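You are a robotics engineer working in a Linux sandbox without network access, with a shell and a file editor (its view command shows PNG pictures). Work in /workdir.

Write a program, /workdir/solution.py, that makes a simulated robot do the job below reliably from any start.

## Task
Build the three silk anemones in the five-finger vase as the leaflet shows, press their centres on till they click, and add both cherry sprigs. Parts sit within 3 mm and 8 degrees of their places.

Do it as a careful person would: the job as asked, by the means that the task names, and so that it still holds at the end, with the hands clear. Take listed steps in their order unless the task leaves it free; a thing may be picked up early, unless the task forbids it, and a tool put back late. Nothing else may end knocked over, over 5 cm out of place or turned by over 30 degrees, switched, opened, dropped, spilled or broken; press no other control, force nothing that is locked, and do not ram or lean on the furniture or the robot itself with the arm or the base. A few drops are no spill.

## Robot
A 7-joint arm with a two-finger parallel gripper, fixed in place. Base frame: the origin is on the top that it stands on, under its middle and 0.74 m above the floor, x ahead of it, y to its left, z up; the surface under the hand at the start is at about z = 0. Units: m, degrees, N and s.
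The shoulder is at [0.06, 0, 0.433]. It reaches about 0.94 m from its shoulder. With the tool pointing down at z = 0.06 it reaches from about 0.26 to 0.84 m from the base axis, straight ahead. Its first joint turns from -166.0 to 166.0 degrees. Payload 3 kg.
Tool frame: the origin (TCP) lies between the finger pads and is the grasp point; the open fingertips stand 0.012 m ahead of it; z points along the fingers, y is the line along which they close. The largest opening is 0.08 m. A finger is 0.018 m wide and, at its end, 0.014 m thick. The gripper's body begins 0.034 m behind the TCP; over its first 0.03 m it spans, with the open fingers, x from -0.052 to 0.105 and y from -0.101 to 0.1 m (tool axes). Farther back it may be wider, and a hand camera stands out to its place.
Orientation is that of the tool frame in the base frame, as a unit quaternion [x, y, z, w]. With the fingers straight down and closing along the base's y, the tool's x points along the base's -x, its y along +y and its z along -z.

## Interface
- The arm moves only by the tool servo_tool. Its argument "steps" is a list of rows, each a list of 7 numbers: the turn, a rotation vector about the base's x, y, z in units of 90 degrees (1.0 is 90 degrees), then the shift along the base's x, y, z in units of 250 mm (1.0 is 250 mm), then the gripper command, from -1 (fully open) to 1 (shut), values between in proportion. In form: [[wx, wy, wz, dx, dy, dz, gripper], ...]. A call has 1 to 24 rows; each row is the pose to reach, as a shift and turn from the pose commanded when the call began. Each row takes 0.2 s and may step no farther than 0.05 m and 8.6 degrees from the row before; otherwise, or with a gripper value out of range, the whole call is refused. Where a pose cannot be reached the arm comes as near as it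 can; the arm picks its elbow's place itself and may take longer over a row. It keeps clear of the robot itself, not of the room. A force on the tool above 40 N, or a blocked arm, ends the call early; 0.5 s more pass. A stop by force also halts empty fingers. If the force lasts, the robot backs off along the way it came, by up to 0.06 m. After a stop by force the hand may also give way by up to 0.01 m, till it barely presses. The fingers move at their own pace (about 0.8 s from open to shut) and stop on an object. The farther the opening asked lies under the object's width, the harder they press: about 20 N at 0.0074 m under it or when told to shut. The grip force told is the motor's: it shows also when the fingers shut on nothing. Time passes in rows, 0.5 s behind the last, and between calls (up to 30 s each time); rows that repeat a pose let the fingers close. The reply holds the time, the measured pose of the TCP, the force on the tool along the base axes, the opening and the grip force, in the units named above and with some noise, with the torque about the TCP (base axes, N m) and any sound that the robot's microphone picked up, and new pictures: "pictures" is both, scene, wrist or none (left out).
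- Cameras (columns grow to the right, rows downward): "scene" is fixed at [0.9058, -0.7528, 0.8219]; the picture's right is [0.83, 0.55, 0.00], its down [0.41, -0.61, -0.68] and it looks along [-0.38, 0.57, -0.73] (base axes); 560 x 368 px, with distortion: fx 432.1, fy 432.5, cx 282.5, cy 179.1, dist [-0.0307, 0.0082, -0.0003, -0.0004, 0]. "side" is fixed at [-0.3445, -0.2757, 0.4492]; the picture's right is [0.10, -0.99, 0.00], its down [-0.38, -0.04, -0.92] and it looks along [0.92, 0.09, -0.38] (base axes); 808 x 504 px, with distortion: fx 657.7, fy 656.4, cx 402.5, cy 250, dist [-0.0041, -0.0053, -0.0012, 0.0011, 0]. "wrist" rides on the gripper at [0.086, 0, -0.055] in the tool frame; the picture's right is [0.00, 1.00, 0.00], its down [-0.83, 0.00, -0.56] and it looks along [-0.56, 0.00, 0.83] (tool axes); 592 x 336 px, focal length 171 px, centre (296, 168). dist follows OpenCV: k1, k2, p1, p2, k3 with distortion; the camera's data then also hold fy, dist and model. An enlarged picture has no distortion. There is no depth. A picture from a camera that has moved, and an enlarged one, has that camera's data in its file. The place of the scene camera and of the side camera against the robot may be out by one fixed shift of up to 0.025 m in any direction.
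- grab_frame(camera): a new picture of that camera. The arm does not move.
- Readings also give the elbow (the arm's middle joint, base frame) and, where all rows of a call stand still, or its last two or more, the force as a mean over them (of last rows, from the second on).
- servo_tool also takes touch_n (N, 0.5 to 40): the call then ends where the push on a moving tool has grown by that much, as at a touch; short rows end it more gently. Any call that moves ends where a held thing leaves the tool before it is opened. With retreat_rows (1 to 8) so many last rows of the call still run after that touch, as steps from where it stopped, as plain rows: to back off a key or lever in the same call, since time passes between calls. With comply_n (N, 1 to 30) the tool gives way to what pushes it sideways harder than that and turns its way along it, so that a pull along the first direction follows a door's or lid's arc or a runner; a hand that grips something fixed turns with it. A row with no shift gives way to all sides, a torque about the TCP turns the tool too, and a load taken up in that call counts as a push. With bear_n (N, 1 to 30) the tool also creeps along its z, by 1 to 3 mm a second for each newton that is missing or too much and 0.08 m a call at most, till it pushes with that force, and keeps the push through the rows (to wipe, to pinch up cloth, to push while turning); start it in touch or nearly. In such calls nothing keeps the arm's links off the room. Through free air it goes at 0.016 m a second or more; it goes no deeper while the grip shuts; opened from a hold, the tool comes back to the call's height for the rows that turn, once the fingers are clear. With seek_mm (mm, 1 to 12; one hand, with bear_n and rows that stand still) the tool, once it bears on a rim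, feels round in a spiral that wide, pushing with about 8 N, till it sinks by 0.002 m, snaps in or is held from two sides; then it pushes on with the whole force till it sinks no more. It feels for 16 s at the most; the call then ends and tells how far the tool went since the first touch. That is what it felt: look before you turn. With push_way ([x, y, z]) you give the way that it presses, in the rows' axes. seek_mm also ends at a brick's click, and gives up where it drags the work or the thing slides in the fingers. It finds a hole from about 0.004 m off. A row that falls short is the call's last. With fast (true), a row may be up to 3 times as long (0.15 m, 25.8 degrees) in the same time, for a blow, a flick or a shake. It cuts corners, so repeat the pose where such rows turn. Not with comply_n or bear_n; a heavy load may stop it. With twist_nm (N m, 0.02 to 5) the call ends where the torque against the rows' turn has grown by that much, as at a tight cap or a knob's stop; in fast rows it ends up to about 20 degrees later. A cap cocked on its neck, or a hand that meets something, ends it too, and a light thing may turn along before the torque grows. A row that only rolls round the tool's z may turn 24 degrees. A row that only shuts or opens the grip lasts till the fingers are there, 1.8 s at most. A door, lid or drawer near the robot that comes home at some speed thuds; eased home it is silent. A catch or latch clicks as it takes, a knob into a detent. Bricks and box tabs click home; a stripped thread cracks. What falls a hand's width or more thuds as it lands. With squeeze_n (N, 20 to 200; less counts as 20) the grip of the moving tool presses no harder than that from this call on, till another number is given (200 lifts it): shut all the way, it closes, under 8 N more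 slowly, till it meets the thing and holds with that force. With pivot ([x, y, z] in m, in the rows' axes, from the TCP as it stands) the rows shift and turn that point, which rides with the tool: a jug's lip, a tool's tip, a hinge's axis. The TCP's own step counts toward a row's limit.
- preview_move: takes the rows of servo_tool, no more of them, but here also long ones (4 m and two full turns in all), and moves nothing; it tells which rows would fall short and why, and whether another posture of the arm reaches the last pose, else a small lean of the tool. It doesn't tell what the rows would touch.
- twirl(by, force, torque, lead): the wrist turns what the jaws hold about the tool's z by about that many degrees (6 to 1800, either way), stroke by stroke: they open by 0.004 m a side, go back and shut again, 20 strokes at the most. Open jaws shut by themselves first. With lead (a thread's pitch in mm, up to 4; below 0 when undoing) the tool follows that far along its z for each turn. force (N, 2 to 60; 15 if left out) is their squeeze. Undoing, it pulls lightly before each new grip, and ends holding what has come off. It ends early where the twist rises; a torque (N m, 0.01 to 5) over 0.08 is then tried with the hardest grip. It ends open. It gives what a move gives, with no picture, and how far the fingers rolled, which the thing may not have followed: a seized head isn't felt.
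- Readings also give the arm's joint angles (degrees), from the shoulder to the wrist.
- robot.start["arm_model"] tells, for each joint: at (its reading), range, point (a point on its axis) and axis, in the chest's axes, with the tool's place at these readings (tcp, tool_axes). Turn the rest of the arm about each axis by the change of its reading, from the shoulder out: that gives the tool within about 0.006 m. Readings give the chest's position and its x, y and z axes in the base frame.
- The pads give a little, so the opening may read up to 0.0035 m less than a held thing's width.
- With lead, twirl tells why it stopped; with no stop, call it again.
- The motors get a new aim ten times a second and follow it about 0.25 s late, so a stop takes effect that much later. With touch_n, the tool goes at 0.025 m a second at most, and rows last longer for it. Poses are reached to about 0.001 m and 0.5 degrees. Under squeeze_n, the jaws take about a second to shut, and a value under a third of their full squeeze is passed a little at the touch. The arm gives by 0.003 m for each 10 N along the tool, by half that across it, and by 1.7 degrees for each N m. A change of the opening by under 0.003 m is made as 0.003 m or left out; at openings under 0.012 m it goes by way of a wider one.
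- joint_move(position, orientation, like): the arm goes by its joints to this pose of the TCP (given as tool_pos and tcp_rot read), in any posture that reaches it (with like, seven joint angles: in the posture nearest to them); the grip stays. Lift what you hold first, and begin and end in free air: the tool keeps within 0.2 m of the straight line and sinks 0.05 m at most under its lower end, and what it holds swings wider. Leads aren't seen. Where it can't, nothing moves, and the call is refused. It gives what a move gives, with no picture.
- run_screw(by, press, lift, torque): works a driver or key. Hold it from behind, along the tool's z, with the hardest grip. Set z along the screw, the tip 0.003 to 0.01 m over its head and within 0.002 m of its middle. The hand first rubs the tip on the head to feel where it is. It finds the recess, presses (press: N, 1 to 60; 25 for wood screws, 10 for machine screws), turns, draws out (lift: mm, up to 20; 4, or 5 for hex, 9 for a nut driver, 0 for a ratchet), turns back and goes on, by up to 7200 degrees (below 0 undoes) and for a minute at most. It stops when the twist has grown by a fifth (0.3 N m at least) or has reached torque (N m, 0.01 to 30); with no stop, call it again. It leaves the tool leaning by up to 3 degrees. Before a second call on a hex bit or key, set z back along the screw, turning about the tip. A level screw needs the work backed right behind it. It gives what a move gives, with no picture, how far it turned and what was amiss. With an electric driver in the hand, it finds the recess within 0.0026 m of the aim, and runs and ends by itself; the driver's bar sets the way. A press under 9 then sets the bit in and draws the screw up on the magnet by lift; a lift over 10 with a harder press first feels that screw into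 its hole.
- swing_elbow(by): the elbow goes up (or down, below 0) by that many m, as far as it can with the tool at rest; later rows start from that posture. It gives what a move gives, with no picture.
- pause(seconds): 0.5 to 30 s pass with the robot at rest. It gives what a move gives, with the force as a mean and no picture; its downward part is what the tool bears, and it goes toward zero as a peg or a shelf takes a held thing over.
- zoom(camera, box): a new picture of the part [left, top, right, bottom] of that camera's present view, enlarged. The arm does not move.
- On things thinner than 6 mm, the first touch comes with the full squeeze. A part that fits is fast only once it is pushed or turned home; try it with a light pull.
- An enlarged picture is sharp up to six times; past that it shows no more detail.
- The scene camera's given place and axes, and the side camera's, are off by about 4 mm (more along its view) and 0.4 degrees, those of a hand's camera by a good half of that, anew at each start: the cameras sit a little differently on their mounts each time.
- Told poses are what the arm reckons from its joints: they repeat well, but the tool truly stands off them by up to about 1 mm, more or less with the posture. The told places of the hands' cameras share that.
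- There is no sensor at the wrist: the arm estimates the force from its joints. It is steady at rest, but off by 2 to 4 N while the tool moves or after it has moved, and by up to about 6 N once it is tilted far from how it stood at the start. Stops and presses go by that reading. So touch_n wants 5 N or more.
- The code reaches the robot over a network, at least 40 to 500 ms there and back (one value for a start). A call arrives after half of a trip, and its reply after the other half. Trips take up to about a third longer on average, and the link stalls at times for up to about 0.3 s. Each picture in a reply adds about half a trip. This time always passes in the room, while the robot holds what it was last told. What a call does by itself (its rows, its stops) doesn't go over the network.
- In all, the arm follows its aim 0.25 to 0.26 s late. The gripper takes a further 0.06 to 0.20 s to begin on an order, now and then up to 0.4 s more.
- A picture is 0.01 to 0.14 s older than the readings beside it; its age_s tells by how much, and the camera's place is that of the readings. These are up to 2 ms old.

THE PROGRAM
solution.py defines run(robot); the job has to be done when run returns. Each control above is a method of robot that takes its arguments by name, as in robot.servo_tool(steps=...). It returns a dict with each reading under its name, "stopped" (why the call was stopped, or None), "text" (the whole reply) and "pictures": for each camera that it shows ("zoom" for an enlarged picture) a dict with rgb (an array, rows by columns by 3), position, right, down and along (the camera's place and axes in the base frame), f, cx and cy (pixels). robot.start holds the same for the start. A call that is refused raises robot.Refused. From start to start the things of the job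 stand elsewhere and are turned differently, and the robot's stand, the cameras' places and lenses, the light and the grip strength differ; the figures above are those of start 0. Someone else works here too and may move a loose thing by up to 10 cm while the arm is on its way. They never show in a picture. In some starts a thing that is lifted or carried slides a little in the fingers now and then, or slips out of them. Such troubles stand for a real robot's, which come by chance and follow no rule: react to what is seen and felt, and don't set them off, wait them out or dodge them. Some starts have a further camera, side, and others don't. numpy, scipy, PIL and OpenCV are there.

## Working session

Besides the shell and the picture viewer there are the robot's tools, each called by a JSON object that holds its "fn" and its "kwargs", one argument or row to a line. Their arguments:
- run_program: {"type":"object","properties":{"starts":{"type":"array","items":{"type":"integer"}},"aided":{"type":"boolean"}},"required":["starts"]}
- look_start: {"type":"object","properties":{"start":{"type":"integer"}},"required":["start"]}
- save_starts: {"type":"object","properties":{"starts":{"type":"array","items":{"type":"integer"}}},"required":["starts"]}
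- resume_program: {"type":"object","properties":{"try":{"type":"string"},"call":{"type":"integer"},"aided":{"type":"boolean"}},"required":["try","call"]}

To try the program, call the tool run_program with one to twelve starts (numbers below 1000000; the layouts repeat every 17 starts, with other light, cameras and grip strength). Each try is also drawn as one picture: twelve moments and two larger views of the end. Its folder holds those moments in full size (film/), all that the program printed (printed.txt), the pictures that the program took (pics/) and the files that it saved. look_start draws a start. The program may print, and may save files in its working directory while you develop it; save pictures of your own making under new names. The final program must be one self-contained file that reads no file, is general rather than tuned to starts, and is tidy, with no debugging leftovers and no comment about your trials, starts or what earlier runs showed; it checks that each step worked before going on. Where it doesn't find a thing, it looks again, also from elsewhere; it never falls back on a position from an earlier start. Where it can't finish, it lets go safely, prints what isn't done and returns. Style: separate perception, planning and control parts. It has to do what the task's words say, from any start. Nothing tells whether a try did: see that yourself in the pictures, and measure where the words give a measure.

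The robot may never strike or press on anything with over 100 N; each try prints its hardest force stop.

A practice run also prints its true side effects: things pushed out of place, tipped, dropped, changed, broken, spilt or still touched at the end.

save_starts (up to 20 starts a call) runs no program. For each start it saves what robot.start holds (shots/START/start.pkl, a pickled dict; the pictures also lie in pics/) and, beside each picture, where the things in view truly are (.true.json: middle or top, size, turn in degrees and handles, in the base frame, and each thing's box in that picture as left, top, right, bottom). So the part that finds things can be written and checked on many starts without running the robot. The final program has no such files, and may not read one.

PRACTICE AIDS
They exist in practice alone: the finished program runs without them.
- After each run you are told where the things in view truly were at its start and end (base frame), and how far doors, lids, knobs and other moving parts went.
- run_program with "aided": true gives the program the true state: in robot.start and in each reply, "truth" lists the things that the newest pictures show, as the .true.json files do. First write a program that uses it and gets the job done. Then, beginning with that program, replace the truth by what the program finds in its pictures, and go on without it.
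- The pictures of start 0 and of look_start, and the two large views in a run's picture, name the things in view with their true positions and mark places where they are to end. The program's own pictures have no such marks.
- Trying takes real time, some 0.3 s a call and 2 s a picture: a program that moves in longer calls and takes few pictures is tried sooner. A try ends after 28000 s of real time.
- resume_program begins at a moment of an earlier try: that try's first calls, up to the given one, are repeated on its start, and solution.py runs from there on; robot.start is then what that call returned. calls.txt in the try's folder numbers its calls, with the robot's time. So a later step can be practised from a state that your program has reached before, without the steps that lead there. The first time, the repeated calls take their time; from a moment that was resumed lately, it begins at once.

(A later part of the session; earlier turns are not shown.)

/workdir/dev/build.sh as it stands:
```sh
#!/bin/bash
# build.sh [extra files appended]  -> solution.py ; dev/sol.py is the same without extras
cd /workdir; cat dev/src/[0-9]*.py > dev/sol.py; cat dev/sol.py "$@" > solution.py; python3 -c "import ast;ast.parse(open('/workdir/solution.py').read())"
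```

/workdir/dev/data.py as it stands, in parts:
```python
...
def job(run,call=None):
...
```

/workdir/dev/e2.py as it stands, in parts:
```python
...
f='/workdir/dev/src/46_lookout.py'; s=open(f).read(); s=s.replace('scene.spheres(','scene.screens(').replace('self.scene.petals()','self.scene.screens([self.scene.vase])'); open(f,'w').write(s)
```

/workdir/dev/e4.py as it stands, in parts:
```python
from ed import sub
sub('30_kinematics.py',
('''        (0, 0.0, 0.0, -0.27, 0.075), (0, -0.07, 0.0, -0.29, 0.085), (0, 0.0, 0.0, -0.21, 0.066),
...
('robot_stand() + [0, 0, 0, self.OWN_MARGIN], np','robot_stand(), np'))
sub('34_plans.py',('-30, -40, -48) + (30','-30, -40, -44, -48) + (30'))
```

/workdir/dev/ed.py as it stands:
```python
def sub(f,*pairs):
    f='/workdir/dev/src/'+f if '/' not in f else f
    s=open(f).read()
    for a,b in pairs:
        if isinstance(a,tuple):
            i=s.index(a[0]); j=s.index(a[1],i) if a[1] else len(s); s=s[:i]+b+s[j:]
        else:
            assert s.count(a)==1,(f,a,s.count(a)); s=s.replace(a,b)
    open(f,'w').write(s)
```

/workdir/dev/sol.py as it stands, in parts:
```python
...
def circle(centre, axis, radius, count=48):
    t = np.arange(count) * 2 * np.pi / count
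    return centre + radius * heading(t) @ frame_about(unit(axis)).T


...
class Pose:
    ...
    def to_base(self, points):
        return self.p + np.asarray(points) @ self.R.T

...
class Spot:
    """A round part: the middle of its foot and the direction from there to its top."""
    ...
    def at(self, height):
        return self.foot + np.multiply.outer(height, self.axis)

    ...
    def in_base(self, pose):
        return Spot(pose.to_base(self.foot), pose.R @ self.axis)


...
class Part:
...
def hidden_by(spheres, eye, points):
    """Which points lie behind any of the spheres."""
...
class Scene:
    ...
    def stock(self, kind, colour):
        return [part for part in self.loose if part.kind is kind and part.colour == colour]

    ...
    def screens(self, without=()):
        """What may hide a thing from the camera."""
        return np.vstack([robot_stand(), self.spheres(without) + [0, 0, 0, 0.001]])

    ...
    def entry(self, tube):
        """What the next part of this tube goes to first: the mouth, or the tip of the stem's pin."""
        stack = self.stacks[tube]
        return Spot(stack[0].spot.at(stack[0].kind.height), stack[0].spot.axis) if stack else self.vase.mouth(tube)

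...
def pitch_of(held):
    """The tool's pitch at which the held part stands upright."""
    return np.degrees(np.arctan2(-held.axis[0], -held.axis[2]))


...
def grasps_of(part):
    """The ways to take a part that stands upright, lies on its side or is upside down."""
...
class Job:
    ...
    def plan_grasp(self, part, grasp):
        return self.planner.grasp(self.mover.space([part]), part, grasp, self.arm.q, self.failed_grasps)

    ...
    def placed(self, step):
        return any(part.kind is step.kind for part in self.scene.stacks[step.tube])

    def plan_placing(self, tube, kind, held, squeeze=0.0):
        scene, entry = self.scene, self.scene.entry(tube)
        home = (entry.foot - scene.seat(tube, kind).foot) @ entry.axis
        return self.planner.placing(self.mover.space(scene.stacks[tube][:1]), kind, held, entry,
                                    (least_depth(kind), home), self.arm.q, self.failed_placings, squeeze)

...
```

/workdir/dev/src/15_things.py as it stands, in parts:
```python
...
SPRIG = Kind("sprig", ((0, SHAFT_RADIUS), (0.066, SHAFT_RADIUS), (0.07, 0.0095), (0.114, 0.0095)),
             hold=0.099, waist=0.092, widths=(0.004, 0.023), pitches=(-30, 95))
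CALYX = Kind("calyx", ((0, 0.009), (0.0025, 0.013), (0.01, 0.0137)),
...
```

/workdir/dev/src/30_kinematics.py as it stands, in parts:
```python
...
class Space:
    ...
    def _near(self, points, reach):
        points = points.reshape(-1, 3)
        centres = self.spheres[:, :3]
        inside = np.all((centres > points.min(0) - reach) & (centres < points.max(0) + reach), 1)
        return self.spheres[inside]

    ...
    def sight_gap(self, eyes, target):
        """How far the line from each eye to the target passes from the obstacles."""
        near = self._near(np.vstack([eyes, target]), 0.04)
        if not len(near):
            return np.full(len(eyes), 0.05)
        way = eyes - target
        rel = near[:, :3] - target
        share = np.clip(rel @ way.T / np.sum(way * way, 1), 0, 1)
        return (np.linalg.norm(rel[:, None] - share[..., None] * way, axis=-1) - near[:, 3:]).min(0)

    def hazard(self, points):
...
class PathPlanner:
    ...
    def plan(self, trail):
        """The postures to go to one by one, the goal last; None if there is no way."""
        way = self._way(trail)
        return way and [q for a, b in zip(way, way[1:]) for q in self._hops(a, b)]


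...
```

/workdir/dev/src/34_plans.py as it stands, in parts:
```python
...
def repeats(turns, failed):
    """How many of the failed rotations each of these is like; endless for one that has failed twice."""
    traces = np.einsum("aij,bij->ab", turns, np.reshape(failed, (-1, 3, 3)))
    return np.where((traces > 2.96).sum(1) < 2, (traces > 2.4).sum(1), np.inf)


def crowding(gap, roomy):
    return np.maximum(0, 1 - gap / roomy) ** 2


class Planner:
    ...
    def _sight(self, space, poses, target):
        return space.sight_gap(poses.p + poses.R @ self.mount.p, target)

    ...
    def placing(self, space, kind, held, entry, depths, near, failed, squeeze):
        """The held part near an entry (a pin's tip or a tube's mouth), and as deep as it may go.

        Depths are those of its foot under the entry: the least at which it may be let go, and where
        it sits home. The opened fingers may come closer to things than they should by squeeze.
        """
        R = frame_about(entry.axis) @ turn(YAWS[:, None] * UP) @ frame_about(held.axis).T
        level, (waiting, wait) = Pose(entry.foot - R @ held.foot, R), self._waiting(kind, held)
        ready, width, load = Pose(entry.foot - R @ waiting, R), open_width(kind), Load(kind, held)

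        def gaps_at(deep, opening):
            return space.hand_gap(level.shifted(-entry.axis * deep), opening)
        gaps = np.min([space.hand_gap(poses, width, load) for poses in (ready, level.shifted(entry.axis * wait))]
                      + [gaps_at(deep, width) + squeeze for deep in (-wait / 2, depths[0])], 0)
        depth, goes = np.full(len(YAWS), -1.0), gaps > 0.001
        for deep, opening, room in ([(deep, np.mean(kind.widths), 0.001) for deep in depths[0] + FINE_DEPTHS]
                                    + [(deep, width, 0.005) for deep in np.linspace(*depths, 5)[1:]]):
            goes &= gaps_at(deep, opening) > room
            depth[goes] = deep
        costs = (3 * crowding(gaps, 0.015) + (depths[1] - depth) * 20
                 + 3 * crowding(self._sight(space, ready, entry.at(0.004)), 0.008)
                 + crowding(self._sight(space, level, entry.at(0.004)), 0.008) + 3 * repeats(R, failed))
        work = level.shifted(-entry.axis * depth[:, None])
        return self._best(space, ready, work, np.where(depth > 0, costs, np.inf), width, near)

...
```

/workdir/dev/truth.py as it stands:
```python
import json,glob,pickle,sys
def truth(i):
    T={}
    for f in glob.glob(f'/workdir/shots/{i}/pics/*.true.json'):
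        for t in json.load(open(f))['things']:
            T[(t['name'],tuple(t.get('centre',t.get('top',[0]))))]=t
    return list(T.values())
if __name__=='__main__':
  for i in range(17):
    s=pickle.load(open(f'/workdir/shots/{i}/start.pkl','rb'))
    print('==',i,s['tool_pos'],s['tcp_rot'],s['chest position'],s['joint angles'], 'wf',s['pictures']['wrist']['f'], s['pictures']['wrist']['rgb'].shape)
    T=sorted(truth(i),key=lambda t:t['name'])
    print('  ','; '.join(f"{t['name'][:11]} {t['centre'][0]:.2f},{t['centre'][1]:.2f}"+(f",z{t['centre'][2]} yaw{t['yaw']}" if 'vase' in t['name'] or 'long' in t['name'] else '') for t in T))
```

```bash
cd /workdir/dev; cat data.py mkres.py; ls; cat mc.py | head -60
```

```text
import pickle,glob,sys,numpy as np,cv2,importlib
sys.path.insert(0,'/workdir/dev')
import sol as S
from truth import truth
def start(i): return pickle.load(open(f'/workdir/shots/{i}/start.pkl','rb'))
def survey(i):
    f=glob.glob(f'/workdir/runs/00[78]_start{i}/survey.pkl')[0]
    return [S.Picture(d,None,S.Pose(p,R),o) for d,p,R,o in pickle.load(open(f,'rb'))]
def table(i): return S.find_table([S.Picture(p) for k,p in start(i)['pictures'].items() if k!='side'])
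def mont(ims,cols,scale=1,name='/workdir/dev/m.png'):
    ims=[cv2.resize(i,None,fx=scale,fy=scale,interpolation=cv2.INTER_AREA if scale<1 else cv2.INTER_CUBIC) if scale!=1 else i for i in ims]
    H=max(i.shape[0] for i in ims); W=max(i.shape[1] for i in ims)
    rows=(len(ims)+cols-1)//cols
    out=np.zeros((H*rows,W*cols,3),np.uint8)
    for k,i in enumerate(ims): out[k//cols*H:k//cols*H+i.shape[0],k%cols*W:k%cols*W+i.shape[1]]=i
    cv2.imwrite(name,out[:,:,::-1])
def dots(p,pts,im=None,col=(255,255,0),r=0):
    im=p.rgb.copy() if im is None else im
    for u,v in p.project(np.reshape(pts,(-1,3))):
        if abs(u)<1e4 and abs(v)<1e4: cv2.circle(im,(int(u),int(v)),r,col,1)
    return im
def old(f,err=None,opening=0.08):
    d=pickle.load(open('/workdir/runs/'+f+'.pkl','rb'))
    return S.Picture(d,err,S.Pose(np.array(d['tool_pos']),np.array(d['tool_R'])) if 'tool_R' in d else None,opening)
def show(p,edges,k=1,im=None,col=(255,255,0)):
    im=cv2.resize(p.rgb,None,fx=k,fy=k,interpolation=cv2.INTER_CUBIC) if im is None else im
    for e in edges:
        for u,v in p.project(e.points)*k:
            if abs(u)<1e4 and abs(v)<1e4: cv2.circle(im,(int(u),int(v)),0 if k<2 else 1,(255,0,255) if e.rough else col,-1)
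    return im
KINDS={k.name:k for k in (S.LONG_STEM,S.SHORT_STEM,S.SPRIG,S.CALYX,S.LARGE_RING,S.SMALL_RING,S.CENTRE)}
def rundir(run): return '/workdir/runs/'+run if isinstance(run,str) else glob.glob(f'/workdir/runs/{run:03d}_*')[0]
def pic(run,n):
    d,p,R,o,e,*c=pickle.load(open(rundir(run)+f'/p{n:03d}.pkl','rb'))
    d=dict(d); d['rgb']=cv2.imdecode(d['rgb'],1); return S.Picture(d,e,S.Pose(p,R),o,*c)
def job(run,call=None):
    import fake
    d=rundir(run); i=int(d.split('start')[1].split('_')[0])%17
    f=sorted(glob.glob(d+'/state*.pkl'))[-1] if call is None else d+f'/state{call:04d}.pkl'
    st=pickle.load(open(f,'rb')); j=S.Job(fake.Fake(i)); s=j.scene
    t=st['table']; s.table=S.Table(t['middle'],t['yaw'] if 'yaw' in t else np.arctan2(t['along'][1],t['along'][0]))
    for k,c in (('vase',S.Vase),('rack',S.Rack),('leaflet',S.Leaflet)): setattr(s,k,st[k] and c(*st[k]))
    P=lambda p:S.Part(KINDS[p[0]],p[1],S.Spot(p[2],p[3]),p[4])
    s.loose=[P(p) for p in st['loose']]; s.stacks=[[P(p) for p in x] for x in st['stacks']]
    j.arm.camera_error=st['err']; j.arm.q=st['q']; j.arm.cast=st.get('cast'); return j
"""mkres.py run call : solution.py that goes on from the state saved at that call"""
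import sys,base64,subprocess,glob,re
run,call=sys.argv[1],int(sys.argv[2])
raw=open(f'/workdir/runs/{run}/state{call:04d}.pkl','rb').read()
open('/workdir/dev/res.py','w').write(f'''
import base64 as _b64
_ST = _pk.loads(_b64.b64decode({base64.b64encode(raw)!r}))
_N['call'] += {call} - 2
def _prep(j):
    st, s = _ST, j.scene
    K = {{k.name: k for k in (LONG_STEM, SHORT_STEM, SPRIG, CALYX, LARGE_RING, SMALL_RING, CENTRE)}}
    s.table = Table(st['table']['middle'], st['table']['yaw'])
    for k, c in (('vase', Vase), ('rack', Rack), ('leaflet', Leaflet)): setattr(s, k, st[k] and c(*st[k]))
    P = lambda p: Part(K[p[0]], p[1], Spot(p[2], p[3]), p[4])
    s.loose = [P(p) for p in st['loose']]; s.stacks = [[P(p) for p in x] for x in st['stacks']]
    j.arm.camera_error, j.arm.cast = st['err'], st['cast']
    done = [x for x in STEPS if j.placed(x)]; f = j.do_step
    j.do_step = lambda x: None if x in done or {len(sys.argv) > 3} and STEPS.index(x) >= len(done) + {int(sys.argv[3]) if len(sys.argv) > 3 else 0} else f(x)
Job.prepare = _prep
_runjob = lambda robot: Job(_Shim(robot)).run()
''')
subprocess.run('cd /workdir; dev/build.sh dev/dbg.py dev/shim.py dev/res.py '+' '.join(sys.argv[4:]),shell=True)
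a.py
a.txt
b.txt
ba1.pkl
ba1.py
bad1.pkl
bad2.pkl
base.py
build.sh
carry.py
data.py
dbg.py
e1.py
e2.py
e3.py
e4.py
ed.py
err2.npy
exp.py
exp_drop.py
f.py
fake.py
geo.py
held.py
hold95.py
kin.py
m.png
m1.png
mc.py
mc1.txt
mc2.txt
meas.py
mkres.py
mont.py
old_task.py.txt
ortho.py
rep.py
res.py
rods.py
scenes_a.png
scenes_b.png
shim.py
slides.py
sol.py
src
stuck.py
t.py
t1.py
t2.py
t3.py
t_surv.py
t_survey.py
tables.pkl
truth.py
"""mc.py seed n : moved parts that can't be taken"""
import sys,glob,re,pickle,time,numpy as np
from data import *
from scipy.spatial.distance import cdist
S._log=lambda *a:None
RUNS=['023_start19','023_start23','023_start24','023_start27','023_start29','023_start30','023_start31','034_start17','034_start18','034_start25','034_start28','040_start20','040_start21','040_start22','040_start26','040_start32','040_start33']
def case(run,call,place=None):
    j=job(run,call); step=next(s for s in S.STEPS if not j.placed(s)); st=j.scene.stock(step.kind,step.colour)
    part=st[0]
    if place is not None: part.spot=S.Spot(np.array([*place,0.]),S.UP)
    return j,step,part
def ways(j,step,part):
    if j.choose(step,[part])[2]: return 'direct'
    for name,f in (('shift',S.grasps_of),('edge',S.edge_grasps_of)):
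        if any(j.plan_grasp(part,g) for g in f(part)): return name
    return 'NONE'
if __name__=='__main__':
    rnd=np.random.default_rng(int(sys.argv[1])); cnt={}; bad=[]
    for k in range(int(sys.argv[2])):
        run=rnd.choice(RUNS); calls=[int(f[-8:-4]) for f in sorted(glob.glob(f'/workdir/runs/{run}/state*.pkl'))][3:15]
        call=int(rnd.choice(calls))
        try: j,step,part=case(run,call)
        except Exception as e: continue
        if part.sunk: continue
        sp=np.vstack([j.scene.spheres([part]),S.robot_stand()]); sp=sp[sp[:,2]-sp[:,3]<0.02]
        for _ in range(50):
            p=part.spot.foot+S.heading(rnd.uniform(0,6.28))*rnd.uniform(0.03,0.1)
            if (np.linalg.norm(sp[:,:2]-p[:2],axis=1)-sp[:,3]).min()>part.kind.radius+0.005 and j.scene.table.room(p)>0.05: break
        else: continue
        part.spot=S.Spot(p*[1,1,0],S.UP); w=ways(j,step,part); cnt[w]=cnt.get(w,0)+1
        if w=='NONE':
            bad.append((str(run),call,p[:2].round(4).tolist()))
            print(run,call,step,p[:2].round(3),'vase',j.scene.vase.local(p)[:2].round(3),'rack',j.scene.rack.local(p)[:2].round(3),'reach %.2f'%np.linalg.norm(p-j.mover.kin.shoulder),flush=True)
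    print(cnt); pickle.dump(bad,open(f'bad{sys.argv[1]}.pkl','wb'))
```

```bash
cd /workdir/dev; cat > spr.py <<'E'
import sys,glob
from data import *
S._log=lambda *a:None
np.set_printoptions(precision=2,suppress=True,linewidth=200)
def vis(j,tube,held,plan):
    sp=j.scene.screens([j.scene.vase]); eye=plan.ready.to_base(j.arm.mount.p); h=held.in_base(plan.ready)
    pts=h.at(np.linspace(0,0.06,13))
    sp2=j.scene.screens(); e=j.scene.entry(tube)
    ring=S.circle(e.at(0.001),e.axis,0.008,12)
    return (~S.hidden_by(sp,eye,pts)).astype(int), (~S.hidden_by(sp,eye,ring)).mean()
run,call=sys.argv[1],int(sys.argv[2])
j=job(run,call); step=next(s for s in S.STEPS if not j.placed(s)); print(step, j.scene.vase)
part=j.scene.stock(step.kind,step.colour)[0]
for g in S.grasps_of(part):
    pitch=round(S.pitch_of(g.held)); pl=j.plan_placing(step.tube,step.kind,g.held); pg=j.plan_grasp(part,g)
    print(pitch, pl and round(pl.cost,2), pg and round(pg.cost,2), pl and vis(j,step.tube,g.held,pl), pl and (np.degrees(np.arctan2(*pl.ready.R[1::-1,0]))-np.degrees(j.scene.vase.yaw)).round())
E
python3 spr.py 053_start99 469; ls ../runs/053_start99/state*; for r in 053_start100 053_start101; do for c in $(ls ../runs/$r/state* | tail -2 | grep -o '[0-9]\{4\}\.' | tr -d .); do python3 spr.py $r $c; done; done
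```

```text
sprig for tube 4 Vase(middle=array([ 0.39, -0.2 ,  0.  ]), yaw=np.float64(0.005670561000181747))
0 3.5 None (array([1, 1, 1, 1, 1, 1, 1, 1, 1, 1, 1, 1, 1]), np.float64(1.0)) -140.0
-10 3.43 10.58 (array([1, 1, 1, 1, 1, 1, 1, 1, 1, 1, 1, 1, 1]), np.float64(1.0)) 139.0
10 3.76 None (array([1, 0, 0, 0, 0, 0, 0, 0, 0, 0, 0, 1, 1]), np.float64(0.75)) 150.0
-20 2.8 11.53 (array([1, 1, 1, 1, 1, 1, 1, 1, 1, 1, 1, 1, 1]), np.float64(1.0)) 148.0
20 4.91 7.92 (array([0, 0, 0, 0, 0, 0, 0, 0, 0, 0, 0, 0, 1]), np.float64(0.0)) 10.0
-30 2.97 None (array([1, 1, 1, 1, 1, 1, 1, 1, 1, 1, 1, 1, 1]), np.float64(1.0)) 147.0
-40 3.29 None (array([1, 1, 1, 1, 1, 1, 1, 1, 1, 1, 1, 1, 1]), np.float64(1.0)) 146.0
-44 3.99 None (array([1, 1, 1, 1, 1, 1, 1, 1, 1, 1, 1, 1, 1]), np.float64(1.0)) 145.0
-48 None 10.93 None None
30 3.27 None (array([1, 1, 1, 0, 0, 0, 0, 0, 0, 0, 0, 0, 1]), np.float64(1.0)) -33.0
40 3.28 None (array([1, 1, 1, 1, 1, 1, 1, 1, 0, 0, 0, 0, 0]), np.float64(1.0)) -34.0
../runs/053_start99/state0025.pkl
../runs/053_start99/state0050.pkl
../runs/053_start99/state0077.pkl
../runs/053_start99/state0103.pkl
../runs/053_start99/state0132.pkl
../runs/053_start99/state0160.pkl
../runs/053_start99/state0193.pkl
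../runs/053_start99/state0220.pkl
../runs/053_start99/state0243.pkl
../runs/053_start99/state0268.pkl
../runs/053_start99/state0295.pkl
../runs/053_start99/state0323.pkl
../runs/053_start99/state0349.pkl
../runs/053_start99/state0379.pkl
../runs/053_start99/state0412.pkl
../runs/053_start99/state0441.pkl
../runs/053_start99/state0469.pkl
sprig for tube 2 Vase(middle=array([ 0.52, -0.2 ,  0.  ]), yaw=np.float64(1.6077758890927785))
0 3.02 0.16 (array([1, 1, 1, 1, 1, 1, 1, 1, 1, 1, 1, 1, 1]), np.float64(1.0)) 38.0
-10 2.94 0.04 (array([1, 1, 1, 1, 1, 1, 1, 1, 1, 1, 1, 1, 1]), np.float64(1.0)) 39.0
10 3.43 0.13 (array([1, 1, 1, 1, 1, 1, 1, 0, 0, 1, 1, 1, 1]), np.float64(1.0)) -32.0
-20 2.92 0.05 (array([1, 1, 1, 1, 1, 1, 1, 1, 1, 1, 1, 1, 1]), np.float64(1.0)) 29.0
20 5.13 0.16 (array([0, 0, 0, 0, 0, 0, 0, 0, 1, 1, 1, 1, 1]), np.float64(0.6666666666666666)) -214.0
-30 2.86 0.07 (array([1, 1, 1, 1, 1, 1, 1, 1, 1, 1, 1, 1, 1]), np.float64(1.0)) 30.0
-40 3.31 0.79 (array([1, 1, 1, 1, 1, 1, 1, 1, 1, 1, 1, 1, 1]), np.float64(1.0)) 31.0
-44 3.92 1.12 (array([1, 1, 1, 1, 1, 1, 1, 1, 1, 1, 1, 1, 1]), np.float64(1.0)) 43.0
-48 None 1.06 None None
30 3.93 0.38 (array([0, 0, 0, 0, 0, 0, 0, 0, 0, 0, 0, 0, 0]), np.float64(0.5833333333333334)) -150.0
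40 2.73 0.93 (array([1, 1, 1, 1, 1, 0, 0, 0, 0, 0, 0, 0, 0]), np.float64(1.0)) -149.0
sprig for tube 4 Vase(middle=array([ 0.52, -0.2 ,  0.  ]), yaw=np.float64(1.6077758890927785))
0 3.22 5.4 (array([1, 1, 1, 1, 1, 1, 1, 1, 1, 1, 1, 1, 1]), np.float64(1.0)) -142.0
-10 3.43 4.21 (array([1, 1, 1, 1, 1, 1, 1, 1, 1, 1, 1, 1, 1]), np.float64(0.6666666666666666)) -213.0
10 3.13 3.88 (array([1, 1, 1, 1, 1, 1, 1, 0, 1, 1, 1, 1, 1]), np.float64(1.0)) -212.0
-20 3.06 0.46 (array([1, 1, 1, 1, 1, 1, 1, 1, 1, 1, 1, 1, 1]), np.float64(1.0)) -214.0
20 6.22 0.79 (array([0, 0, 0, 0, 0, 0, 0, 0, 0, 0, 0, 0, 1]), np.float64(0.0)) 19.0
-30 3.3 0.02 (array([1, 1, 1, 1, 1, 1, 1, 1, 1, 1, 1, 1, 1]), np.float64(1.0)) -215.0
-40 3.66 0.05 (array([1, 1, 1, 1, 1, 1, 1, 1, 1, 1, 1, 1, 1]), np.float64(1.0)) -216.0
-44 4.35 0.04 (array([1, 1, 1, 1, 1, 1, 1, 1, 1, 1, 1, 1, 1]), np.float64(1.0)) -217.0
-48 None 0.04 None None
30 5.33 0.35 (array([1, 1, 1, 1, 1, 1, 0, 0, 0, 0, 0, 1, 1]), np.float64(1.0)) -35.0
40 4.56 0.35 (array([1, 1, 1, 1, 1, 1, 1, 1, 1, 1, 0, 0, 0]), np.float64(1.0)) -36.0
sprig for tube 2 Vase(middle=array([0.48, 0.23, 0.  ]), yaw=np.float64(0.8990954045517768))
0 3.47 0.11 (array([1, 1, 1, 1, 1, 1, 1, 1, 1, 1, 1, 1, 1]), np.float64(1.0)) 39.0
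-10 3.23 0.22 (array([1, 1, 1, 1, 1, 1, 1, 1, 1, 1, 1, 1, 1]), np.float64(0.6666666666666666)) -32.0
10 3.13 0.06 (array([1, 1, 1, 1, 1, 1, 0, 0, 0, 1, 1, 1, 1]), np.float64(0.9166666666666666)) -31.0
-20 2.58 0.26 (array([1, 1, 1, 1, 1, 1, 1, 1, 1, 1, 1, 1, 1]), np.float64(1.0)) -33.0
20 4.07 0.12 (array([1, 0, 1, 0, 0, 1, 0, 1, 1, 1, 1, 1, 1]), np.float64(0.75)) -213.0
-30 5.03 0.27 (array([1, 1, 1, 1, 1, 1, 1, 1, 1, 1, 1, 1, 1]), np.float64(1.0)) 20.0
-40 6.32 0.23 (array([1, 1, 1, 1, 1, 1, 1, 1, 1, 1, 1, 1, 1]), np.float64(1.0)) 32.0
-44 6.87 0.23 (array([1, 1, 1, 1, 1, 1, 1, 1, 1, 1, 1, 1, 1]), np.float64(1.0)) 33.0
-48 None 0.23 None None
30 6.5 0.19 (array([1, 1, 1, 1, 1, 1, 1, 1, 1, 1, 1, 1, 1]), np.float64(1.0)) -138.0
40 5.36 0.12 (array([1, 1, 1, 1, 0, 0, 0, 0, 0, 0, 0, 0, 0]), np.float64(1.0)) -148.0
sprig for tube 4 Vase(middle=array([0.48, 0.23, 0.  ]), yaw=np.float64(0.8990954045517768))
0 3.2 5.36 (array([1, 1, 1, 1, 1, 1, 1, 1, 1, 1, 1, 1, 1]), np.float64(0.5)) -212.0
-10 3.07 4.15 (array([1, 1, 1, 1, 1, 1, 1, 1, 1, 1, 1, 1, 1]), np.float64(0.5833333333333334)) -212.0
10 3.22 3.93 (array([1, 1, 1, 1, 1, 1, 1, 0, 0, 1, 1, 1, 1]), np.float64(1.0)) -211.0
-20 2.83 0.55 (array([1, 1, 1, 1, 1, 1, 1, 1, 1, 1, 1, 1, 1]), np.float64(1.0)) -213.0
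20 5.35 1.19 (array([0, 0, 0, 0, 0, 0, 0, 1, 1, 1, 1, 1, 1]), np.float64(0.6666666666666666)) -33.0
-30 2.85 0.13 (array([1, 1, 1, 1, 1, 1, 1, 1, 1, 1, 1, 1, 1]), np.float64(1.0)) -149.0
-40 3.09 0.13 (array([1, 1, 1, 1, 1, 1, 1, 1, 1, 1, 1, 1, 1]), np.float64(1.0)) -215.0
-44 4.12 0.13 (array([1, 1, 1, 1, 1, 1, 1, 1, 1, 1, 1, 1, 1]), np.float64(1.0)) -216.0
-48 None 0.14 None None
30 3.97 0.76 (array([1, 1, 1, 1, 1, 0, 0, 0, 0, 0, 0, 1, 1]), np.float64(1.0)) -34.0
40 3.7 0.77 (array([1, 1, 1, 1, 1, 1, 1, 1, 1, 1, 0, 0, 0]), np.float64(1.0)) -35.0
```

```bash
cd /workdir/dev; python3 - <<'E'
from ed import sub
sub('34_plans.py',("""        costs = (3 * crowding(gaps, 0.015) + (depths[1] - depth) * 20
                 + 3 * crowding(self._sight(space, ready, entry.at(0.004)), 0.008)
                 + crowding(self._sight(space, level, entry.at(0.004)), 0.008) + 3 * repeats(R, failed))
""","""        sight = np.minimum(*(self._sight(space, ready, target)
                             for target in (entry.at(0.004), ready.p + R @ held.foot)))
        costs = (3 * crowding(gaps, 0.015) + (depths[1] - depth) * 20 + 3 * crowding(sight, 0.008) + 8 * (sight < 0.002)
                 + crowding(self._sight(space, level, entry.at(0.004)), 0.008) + 3 * repeats(R, failed))
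"""))
sub('30_kinematics.py',('''        """How far the line from each eye to the target passes from the obstacles."""
        near = self._near(np.vstack([eyes, target]), 0.04)
        if not len(near):
            return np.full(len(eyes), 0.05)
        way = eyes - target
        rel = near[:, :3] - target
        share = np.clip(rel @ way.T / np.sum(way * way, 1), 0, 1)
        return (np.linalg.norm(rel[:, None] - share[..., None] * way, axis=-1) - near[:, 3:]).min(0)
''','''        """How far the line from each eye to its target, or to the one target, passes from the obstacles."""
        near = self._near(np.vstack([eyes, target]), 0.04)
        if not len(near):
            return np.full(len(eyes), 0.05)
        way, rel = eyes - target, near[:, None, :3] - target
        share = np.clip(np.sum(rel * way, -1) / np.sum(way * way, 1), 0, 1)
        return (np.linalg.norm(rel - share[..., None] * way, axis=-1) - near[:, 3:]).min(0)
'''))
E
./build.sh dev/dbg.py; python3 spr.py 053_start99 469
cat > spr2.py <<'E'
import sys,glob
from data import *
S._log=lambda *a:None
np.set_printoptions(precision=2,suppress=True,linewidth=200)
RUNS=['023_start19','023_start23','023_start24','023_start27','023_start29','023_start30','023_start31','034_start17','034_start18','034_start25','034_start28','040_start20','040_start21','040_start22','040_start26','040_start32','040_start33']
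for run in RUNS:
  calls=[int(f[-8:-4]) for f in sorted(glob.glob(f'/workdir/runs/{run}/state*.pkl'))]
  for call in calls[15:17]:
    j=job(run,call); step=next(s for s in S.STEPS if not j.placed(s))
    if step.kind is not S.SPRIG: continue
    part=S.Part(S.SPRIG,'pink',S.Spot(np.array([0.5,0,0.006]),np.array([1.,0,0])))
    out=[]
    for g in S.grasps_of(part):
        pitch=round(S.pitch_of(g.held))
        if not -95<=pitch<=95: continue
        pl=j.plan_placing(step.tube,step.kind,g.held)
        out.append((pitch,pl and round(float(pl.cost),1)))
    print(run,step.tube,out,flush=True)
E
python3 spr2.py
```

```text
sprig for tube 4 Vase(middle=array([ 0.39, -0.2 ,  0.  ]), yaw=np.float64(0.005670561000181747))
0 3.5 None (array([1, 1, 1, 1, 1, 1, 1, 1, 1, 1, 1, 1, 1]), np.float64(1.0)) -140.0
-10 3.43 10.58 (array([1, 1, 1, 1, 1, 1, 1, 1, 1, 1, 1, 1, 1]), np.float64(1.0)) 139.0
10 12.06 None (array([1, 0, 0, 0, 0, 0, 0, 0, 0, 0, 0, 1, 1]), np.float64(0.75)) 150.0
-20 2.8 11.53 (array([1, 1, 1, 1, 1, 1, 1, 1, 1, 1, 1, 1, 1]), np.float64(1.0)) 148.0
20 12.91 7.92 (array([0, 0, 0, 0, 0, 0, 0, 0, 0, 0, 0, 0, 1]), np.float64(0.0)) 10.0
-30 2.97 None (array([1, 1, 1, 1, 1, 1, 1, 1, 1, 1, 1, 1, 1]), np.float64(1.0)) 147.0
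-40 3.29 None (array([1, 1, 1, 1, 1, 1, 1, 1, 1, 1, 1, 1, 1]), np.float64(1.0)) 146.0
-44 3.99 None (array([1, 1, 1, 1, 1, 1, 1, 1, 1, 1, 1, 1, 1]), np.float64(1.0)) 145.0
-48 None 10.93 None None
30 3.92 None (array([1, 1, 1, 0, 0, 0, 0, 0, 0, 0, 0, 0, 1]), np.float64(1.0)) -33.0
40 3.28 None (array([1, 1, 1, 1, 1, 1, 1, 1, 0, 0, 0, 0, 0]), np.float64(1.0)) -34.0
023_start19 1 [(45, None), (60, None), (75, None), (90, None), (-90, None), (-70, None)]
023_start19 3 [(45, None), (60, None), (75, None), (90, None), (-90, None), (-70, None)]
023_start23 1 [(45, None), (60, None), (75, None), (90, None), (-90, None), (-70, None)]
023_start23 3 [(45, None), (60, None), (75, None), (90, None), (-90, None), (-70, None)]
023_start24 1 [(45, None), (60, None), (75, None), (90, None), (-90, None), (-70, None)]
023_start24 3 [(45, None), (60, None), (75, None), (90, None), (-90, None), (-70, None)]
023_start27 1 [(45, None), (60, None), (75, None), (90, None), (-90, None), (-70, None)]
023_start27 3 [(45, None), (60, None), (75, None), (90, None), (-90, None), (-70, None)]
023_start29 1 [(45, None), (60, None), (75, None), (90, None), (-90, None), (-70, None)]
023_start29 3 [(45, None), (60, None), (75, None), (90, None), (-90, None), (-70, None)]
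023_start30 1 [(45, None), (60, None), (75, None), (90, None), (-90, None), (-70, None)]
023_start30 3 [(45, None), (60, None), (75, None), (90, None), (-90, None), (-70, None)]
023_start31 1 [(45, None), (60, None), (75, None), (90, None), (-90, None), (-70, None)]
023_start31 3 [(45, None), (60, None), (75, None), (90, None), (-90, None), (-70, None)]
034_start17 1 [(45, None), (60, None), (75, None), (90, None), (-90, None), (-70, None)]
034_start17 3 [(45, None), (60, None), (75, None), (90, None), (-90, None), (-70, None)]
034_start18 1 [(45, None), (60, None), (75, None), (90, None), (-90, None), (-70, None)]
034_start18 3 [(45, None), (60, None), (75, None), (90, None), (-90, None), (-70, None)]
034_start25 1 [(45, None), (60, None), (75, None), (90, None), (-90, None), (-70, None)]
034_start25 3 [(45, None), (60, None), (75, None), (90, None), (-90, None), (-70, None)]
034_start28 1 [(45, None), (60, None), (75, None), (90, None), (-90, None), (-70, None)]
034_start28 3 [(45, None), (60, None), (75, None), (90, None), (-90, None), (-70, None)]
040_start26 1 [(45, None), (60, None), (75, None), (90, None), (-90, None), (-70, None)]
040_start26 3 [(45, None), (60, None), (75, None), (90, None), (-90, None), (-70, None)]
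040_start32 1 [(45, None), (60, None), (75, None), (90, None), (-90, None), (-70, None)]
040_start32 3 [(45, None), (60, None), (75, None), (90, None), (-90, None), (-70, None)]
040_start33 1 [(45, None), (60, None), (75, None), (90, None), (-90, None), (-70, None)]
040_start33 3 [(45, None), (60, None), (75, None), (90, None), (-90, None), (-70, None)]
```

```bash
cd /workdir/dev; sed -i 's/hold=0.099, waist=0.092/hold=0.099, waist=0.107/' src/15_things.py; ./build.sh dev/dbg.py; python3 spr2.py | cut -c1-80; grep -n "waist" src/*.py; grep -n -i "sprig" ../shots/0/*.json ../shots/0/pics/*true.json 2>/dev/null | head -3 | cut -c1-600
```

```text
023_start19 1 [(45, None), (60, None), (75, None), (90, None), (-90, None), (-70
023_start19 3 [(45, 23.0), (60, None), (75, None), (90, None), (-90, None), (-70
023_start23 1 [(45, 14.9), (60, None), (75, None), (90, None), (-90, None), (-70
023_start23 3 [(45, None), (60, None), (75, None), (90, None), (-90, None), (-70
023_start24 1 [(45, 21.6), (60, None), (75, None), (90, None), (-90, None), (-70
023_start24 3 [(45, None), (60, None), (75, None), (90, None), (-90, None), (-70
023_start27 1 [(45, None), (60, None), (75, None), (90, None), (-90, None), (-70
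023_start27 3 [(45, 19.2), (60, None), (75, None), (90, None), (-90, None), (-70
023_start29 1 [(45, 18.3), (60, None), (75, None), (90, None), (-90, None), (-70
023_start29 3 [(45, None), (60, None), (75, None), (90, None), (-90, None), (-70
023_start30 1 [(45, None), (60, None), (75, None), (90, None), (-90, None), (-70
023_start30 3 [(45, None), (60, None), (75, None), (90, None), (-90, None), (-70
023_start31 1 [(45, None), (60, None), (75, None), (90, None), (-90, None), (-70
023_start31 3 [(45, 18.6), (60, None), (75, None), (90, None), (-90, None), (-70
034_start17 1 [(45, None), (60, None), (75, None), (90, None), (-90, None), (-70
034_start17 3 [(45, None), (60, None), (75, None), (90, None), (-90, None), (-70
034_start18 1 [(45, 17.7), (60, None), (75, None), (90, None), (-90, None), (-70
034_start18 3 [(45, 21.5), (60, None), (75, None), (90, None), (-90, None), (-70
034_start25 1 [(45, 19.6), (60, None), (75, None), (90, None), (-90, None), (-70
034_start25 3 [(45, 15.3), (60, None), (75, None), (90, None), (-90, None), (-70
034_start28 1 [(45, None), (60, None), (75, None), (90, None), (-90, None), (-70
034_start28 3 [(45, None), (60, None), (75, None), (90, None), (-90, None), (-70
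040_start26 1 [(45, 17.8), (60, None), (75, None), (90, None), (-90, None), (-70
040_start26 3 [(45, None), (60, None), (75, None), (90, None), (-90, None), (-70
040_start32 1 [(45, None), (60, None), (75, None), (90, None), (-90, None), (-70
040_start32 3 [(45, None), (60, None), (75, None), (90, None), (-90, None), (-70
040_start33 1 [(45, None), (60, None), (75, None), (90, None), (-90, None), (-70
040_start33 3 [(45, None), (60, None), (75, None), (90, None), (-90, None), (-70
src/15_things.py:17:    waist: float             # the height at which it is taken when it has fallen over
src/15_things.py:55:    return Kind(name, outline, hold=seat + 0.002, waist=length - 0.05, widths=(0.001, 0.012), pitches=(-95, 95))
src/15_things.py:60:             hold=0.099, waist=0.107, widths=(0.004, 0.023), pitches=(-30, 95))
src/15_things.py:62:             hold=0.002, waist=0.008, widths=(0.018, 0.031), pitches=(-60, 25), rise=0.01)
src/15_things.py:64:                  hold=0.005, waist=0.015, widths=(0.045, 0.064), pitches=(-60, 14), rise=0.0036, play=0.0004)
src/15_things.py:66:                  hold=0.007, waist=0.013, widths=(0.033, 0.049), pitches=(-60, 12), rise=0.0036, play=0.0003)
src/15_things.py:69:              hold=0.0094, waist=0.01, widths=(0.011, 0.021), pitches=(-60, 30), rise=0.02, play=0.001)
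src/34_plans.py:65:    height = np.clip(spot.at(kind.waist)[2] - 0.001, 0.002, 0.009)
src/34_plans.py:66:    return [Grasp(Spot(pad_stretch(pitch, height).mean(0) - spot.axis @ turns[0] * kind.waist, spot.axis @ turns[0]),
src/34_plans.py:76:            found += [Grasp(Spot(end + unit(end - other) * beyond - up * kind.waist, up), tool_rotation(YAWS, pitch))
../shots/0/pics/000_scene.true.json:1:{"time_s": 0.0, "things": [{"name": "five-finger vase", "centre": [0.414, -0.091, 0.04], "size": [0.22, 0.076, 0.08], "yaw": 113.0, "tilt": 0, "foot_top_z": [0.0, 0.08], "box": [244, 114, 282, 187]}, {"name": "short flower stem", "centre": [0.116, -0.239, 0.065], "size": [0.014, 0.014, 0.118], "yaw": -5.0, "tilt": 0, "foot_top_z": [0.006, 0.124], "box": [132, 111, 143, 141]}, {"name": "calyx", "centre": [0.28, -0.115, 0.005], "size": [0.028, 0.028, 0.01], "yaw": -140.0, "tilt": 0, "foot_top_z": [0.0, 0.01], "box": [212, 137, 225, 146]}, {"name": "large pet
../shots/0/pics/000_side.true.json:1:{"time_s": 0.0, "things": [{"name": "five-finger vase", "centre": [0.414, -0.091, 0.04], "size": [0.22, 0.076, 0.08], "yaw": 113.0, "tilt": 0, "foot_top_z": [0.0, 0.08], "box": [234, 267, 403, 350]}, {"name": "short flower stem", "centre": [0.116, -0.239, 0.065], "size": [0.014, 0.014, 0.118], "yaw": -5.0, "tilt": 0, "foot_top_z": [0.006, 0.124], "box": [409, 390, 425, 487]}, {"name": "calyx", "centre": [0.28, -0.115, 0.005], "size": [0.028, 0.028, 0.01], "yaw": -140.0, "tilt": 0, "foot_top_z": [0.0, 0.01], "box": [304, 376, 333, 397]}, {"name": "large peta
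../shots/0/pics/000_wrist.true.json:1:{"time_s": 0.0, "things": [{"name": "five-finger vase", "centre": [0.414, -0.091, 0.04], "size": [0.22, 0.076, 0.08], "yaw": 113.0, "tilt": 0, "foot_top_z": [0.0, 0.08], "box": [367, 178, 478, 228]}, {"name": "short flower stem", "centre": [0.116, -0.239, 0.065], "size": [0.014, 0.014, 0.118], "yaw": -5.0, "tilt": 0, "foot_top_z": [0.006, 0.124], "box": [393, 54, 444, 68]}, {"name": "calyx", "centre": [0.28, -0.115, 0.005], "size": [0.028, 0.028, 0.01], "yaw": -140.0, "tilt": 0, "foot_top_z": [0.0, 0.01], "box": [417, 144, 434, 159]}, {"name": "large petal
```

```bash
cd /workdir/runs; for d in 0[2-5]*; do [ -f $d/log.txt ] || continue; awk -v d=$d '/do_step/{s=$3" "$4" "$5" "$6; n++} /left the tool/{print d, n, s, $1}' $d/log.txt; done | sort -k1.10 | uniq | head -40; echo; for d in 0[2-5]*; do [ -f $d/log.txt ] || continue; awk -v d=$d '/do_step/{s=$3" "$4" "$5" "$6; n++} /!! slid/{print d, n, s, $1, $4}' $d/log.txt; done | awk '{print $2}' | sort -n | uniq -c | tr '\n' ';'
```

```text
053_start101 8 4 large ring blue [230]
053_start103 9 2 large ring white [303]
053_start105 12 2 small ring white [365]
053_start108 5 4 calyx green cpu [153]
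030_start17 7 0 large ring red [206]
034_start21 1 2 long stem green [37]
040_start21 11 4 small ring blue [300]
040_start22 11 4 small ring blue [325]
023_start33 7 0 large ring red [194]
048_start89   [8]
047_start89 11 4 small ring blue [303]
047_start89 11 4 small ring blue [325]
047_start89 12 2 small ring white [442]
047_start94 12 2 small ring white [483]
047_start94 12 2 small ring white [692]
047_start96 1 2 long stem green [37]
053_start98 12 2 small ring white [364]

      2 1;     14 2;     18 3;      3 4;      1 5;      2 6;      3 8;      7 10;      2 11;      8 12;      7 13;     11 14;      9 15;      9 16;      1 17;
```

```bash
cd /workdir/runs/053_start103; awk -v a=236 -v b=310 -F'[][]' '$2>=a && $2<=b' log.txt | grep -v fit_fallen | cut -c1-170; cat /workdir/dev/f.py
```

```text
[236]   fit sits_home<sees_home [67] sup 0.85 vis 0.49 [ 0.16 -0.1  -0.57] [ 0.16 -0.39  0.  ]
[236] SEAT blue large ring -0.57 0.4 0.85
[236] do_step 2 large ring white cpu 32
[236] pick white large ring [192.64   7.84   0.  ] pitch 20 cost 5.53 q [ 50.  31. -16. 168.  86.  16. 116.]
[241]   fit fit_part<fit_at [68] sup 0.75 vis 1.00 [ 3.38 -1.58 -0.01] [0. 0. 0.]
[244]   fit fit_part<fit_at [69] sup 0.23 vis 0.05 [-1.85 -0.45  0.06] [0. 0. 0.]
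[245] !! pick Missing the white large ring isn't where it should be
[245] find !! white large ring [0.2  0.01 0.01]
[253] examine [193.06   3.45   0.  ]
[255] REFUSED joint_move it found no way there; nothing moved [  -1.   19.  -23.  167. -127.   -8.  -56.]
[256] REFUSED joint_move it found no way there; nothing moved [  -1.   19.  -23.  167. -127.   -8.  -56.]
[256] REFUSED joint_move it found no way there; nothing moved [   2.   19.  -24.  167. -128.   -9.  -58.]
[257] REFUSED joint_move it found no way there; nothing moved [   2.   19.  -24.  167. -128.   -9.  -58.]
[258] REFUSED joint_move it found no way there; nothing moved [  -1.   19.  -23.  167. -127.   -8.  -56.]
[258] REFUSED joint_move it found no way there; nothing moved [   2.   19.  -24.  167. -127.   -9.  -58.]
[259] REFUSED joint_move it found no way there; nothing moved [  -1.   19.  -23.  167. -127.   -8.  -56.]
[260]    ~ out of reach, approached as far as the arm can: row 1 (row 1: the arm would meet the robot's body; short by 0.001 m and 4.0 degrees) F [ 1.  -0.7 -0.5]
[260] !! reach false
[261] REFUSED joint_move it found no way there; nothing moved [  25.   20.  -34.  166. -133.   -9.  -76.]
[262] REFUSED joint_move it found no way there; nothing moved [  25.   20.  -34.  166. -133.   -9.  -76.]
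[263] REFUSED joint_move it found no way there; nothing moved [  25.   20.  -34.  166. -133.   -9.  -76.]
[264] REFUSED joint_move it found no way there; nothing moved [  25.   20.  -34.  166. -133.   -9.  -76.]
[266] FALLEN large ring (array([195.96,   6.37,   9.  ]), array([0., 0., 1.])) 0.73
[266] find -> True
[266] pick white large ring [195.96   6.37  -0.  ] pitch 20 cost 8.25 q [  18.   41.  -30.  159. -107.  -17.  -84.]
[270]   fit fit_part<fit_at [74] sup 0.77 vis 1.00 [-0.08 -0.11  0.03] [0. 0. 0.]
[273]   fit fit_part<fit_at [75] sup 0.00 vis 0.00 [-0.69  0.56  0.27] [0. 0. 0.]
[274] !! pick Missing the white large ring isn't where it should be
[274] find !! white large ring [0.2  0.01 0.01]
[280] examine [193.26   3.84   0.  ]
[282] REFUSED joint_move it found no way there; nothing moved [  -1.   19.  -23.  167. -127.   -8.  -56.]
[283] REFUSED joint_move it found no way there; nothing moved [  -1.   19.  -23.  167. -127.   -8.  -56.]
[284] REFUSED joint_move it found no way there; nothing moved [  -1.   19.  -23.  167. -127.   -8.  -56.]
[284] REFUSED joint_move it found no way there; nothing moved [   1.   19.  -24.  167. -127.   -8.  -58.]
[285] REFUSED joint_move it found no way there; nothing moved [  -1.   19.  -23.  167. -127.   -8.  -56.]
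[287] FALLEN large ring (array([196.09,   6.2 ,   9.  ]), array([0., 0., 1.])) 0.74
[287] find -> True
[287] pick white large ring [196.09   6.2   -0.  ] pitch 20 cost 9.39 q [ 44.  31.  -9. 168.  82.  10. 112.]
[293]   fit fit_part<fit_at [80] sup 0.72 vis 1.00 [0.04 0.17 0.01] [0. 0. 0.]
[296]   fit fit_part<fit_at [81] sup 0.98 vis 0.06 [-3.36 -1.03  0.1 ] [0. 0. 0.]
[300] pick -> w 59.5 held [ 0.35 -0.14 25.42] [-0.34 -0.   -0.94]
[300] set_down !! white large ring
[301] REFUSED joint_move it found no way there; nothing moved [ 13.  23.  -3. 134.  52.  21. -17.]
[303]    ~ heard: thud | stopped: the held thing left the tool; the commanded pose is now the measured one F [-0.2  0.3 -0.6]
[304]    ~ heard: thud F [-0.2 -0.2 -0.8]
[304] !! check_hold Missing the white large ring isn't where it should be
[304] find !! white large ring [0.55 0.09 0.13]
[308] examine [726.87 -94.62   0.  ]
"""f.py cols scale run:n,n,n ... : montage of overlays (or plain pictures with p prefix)"""
from data import *
import os
ims=[]
for a in sys.argv[3:]:
    r,ns=a.split(':'); r='%03d_start%s'%(int(r.split('_')[0]),r.split('_')[1])
    for n in ns.split(','):
        f=f'/workdir/runs/{r}/f{int(n.strip("p")):03d}.png'
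        if n[0]=='p' or not os.path.exists(f):
            im=pic(r,int(n.strip('p'))).rgb.copy()
        else: im=cv2.imread(f)[:,:,::-1].copy()
        if not os.environ.get('W'): im=im[:,96:496].copy()
        cv2.putText(im,a.split(':')[0]+':'+n,(4,22),0,0.7,(255,255,0),2); ims.append(im)
mont(ims,int(sys.argv[1]),float(sys.argv[2]))
```

```bash
cd /workdir/dev; W=1 python3 f.py 3 0.7 53_103:68,69,75,80,81,p72
```

```text
(no output)
```

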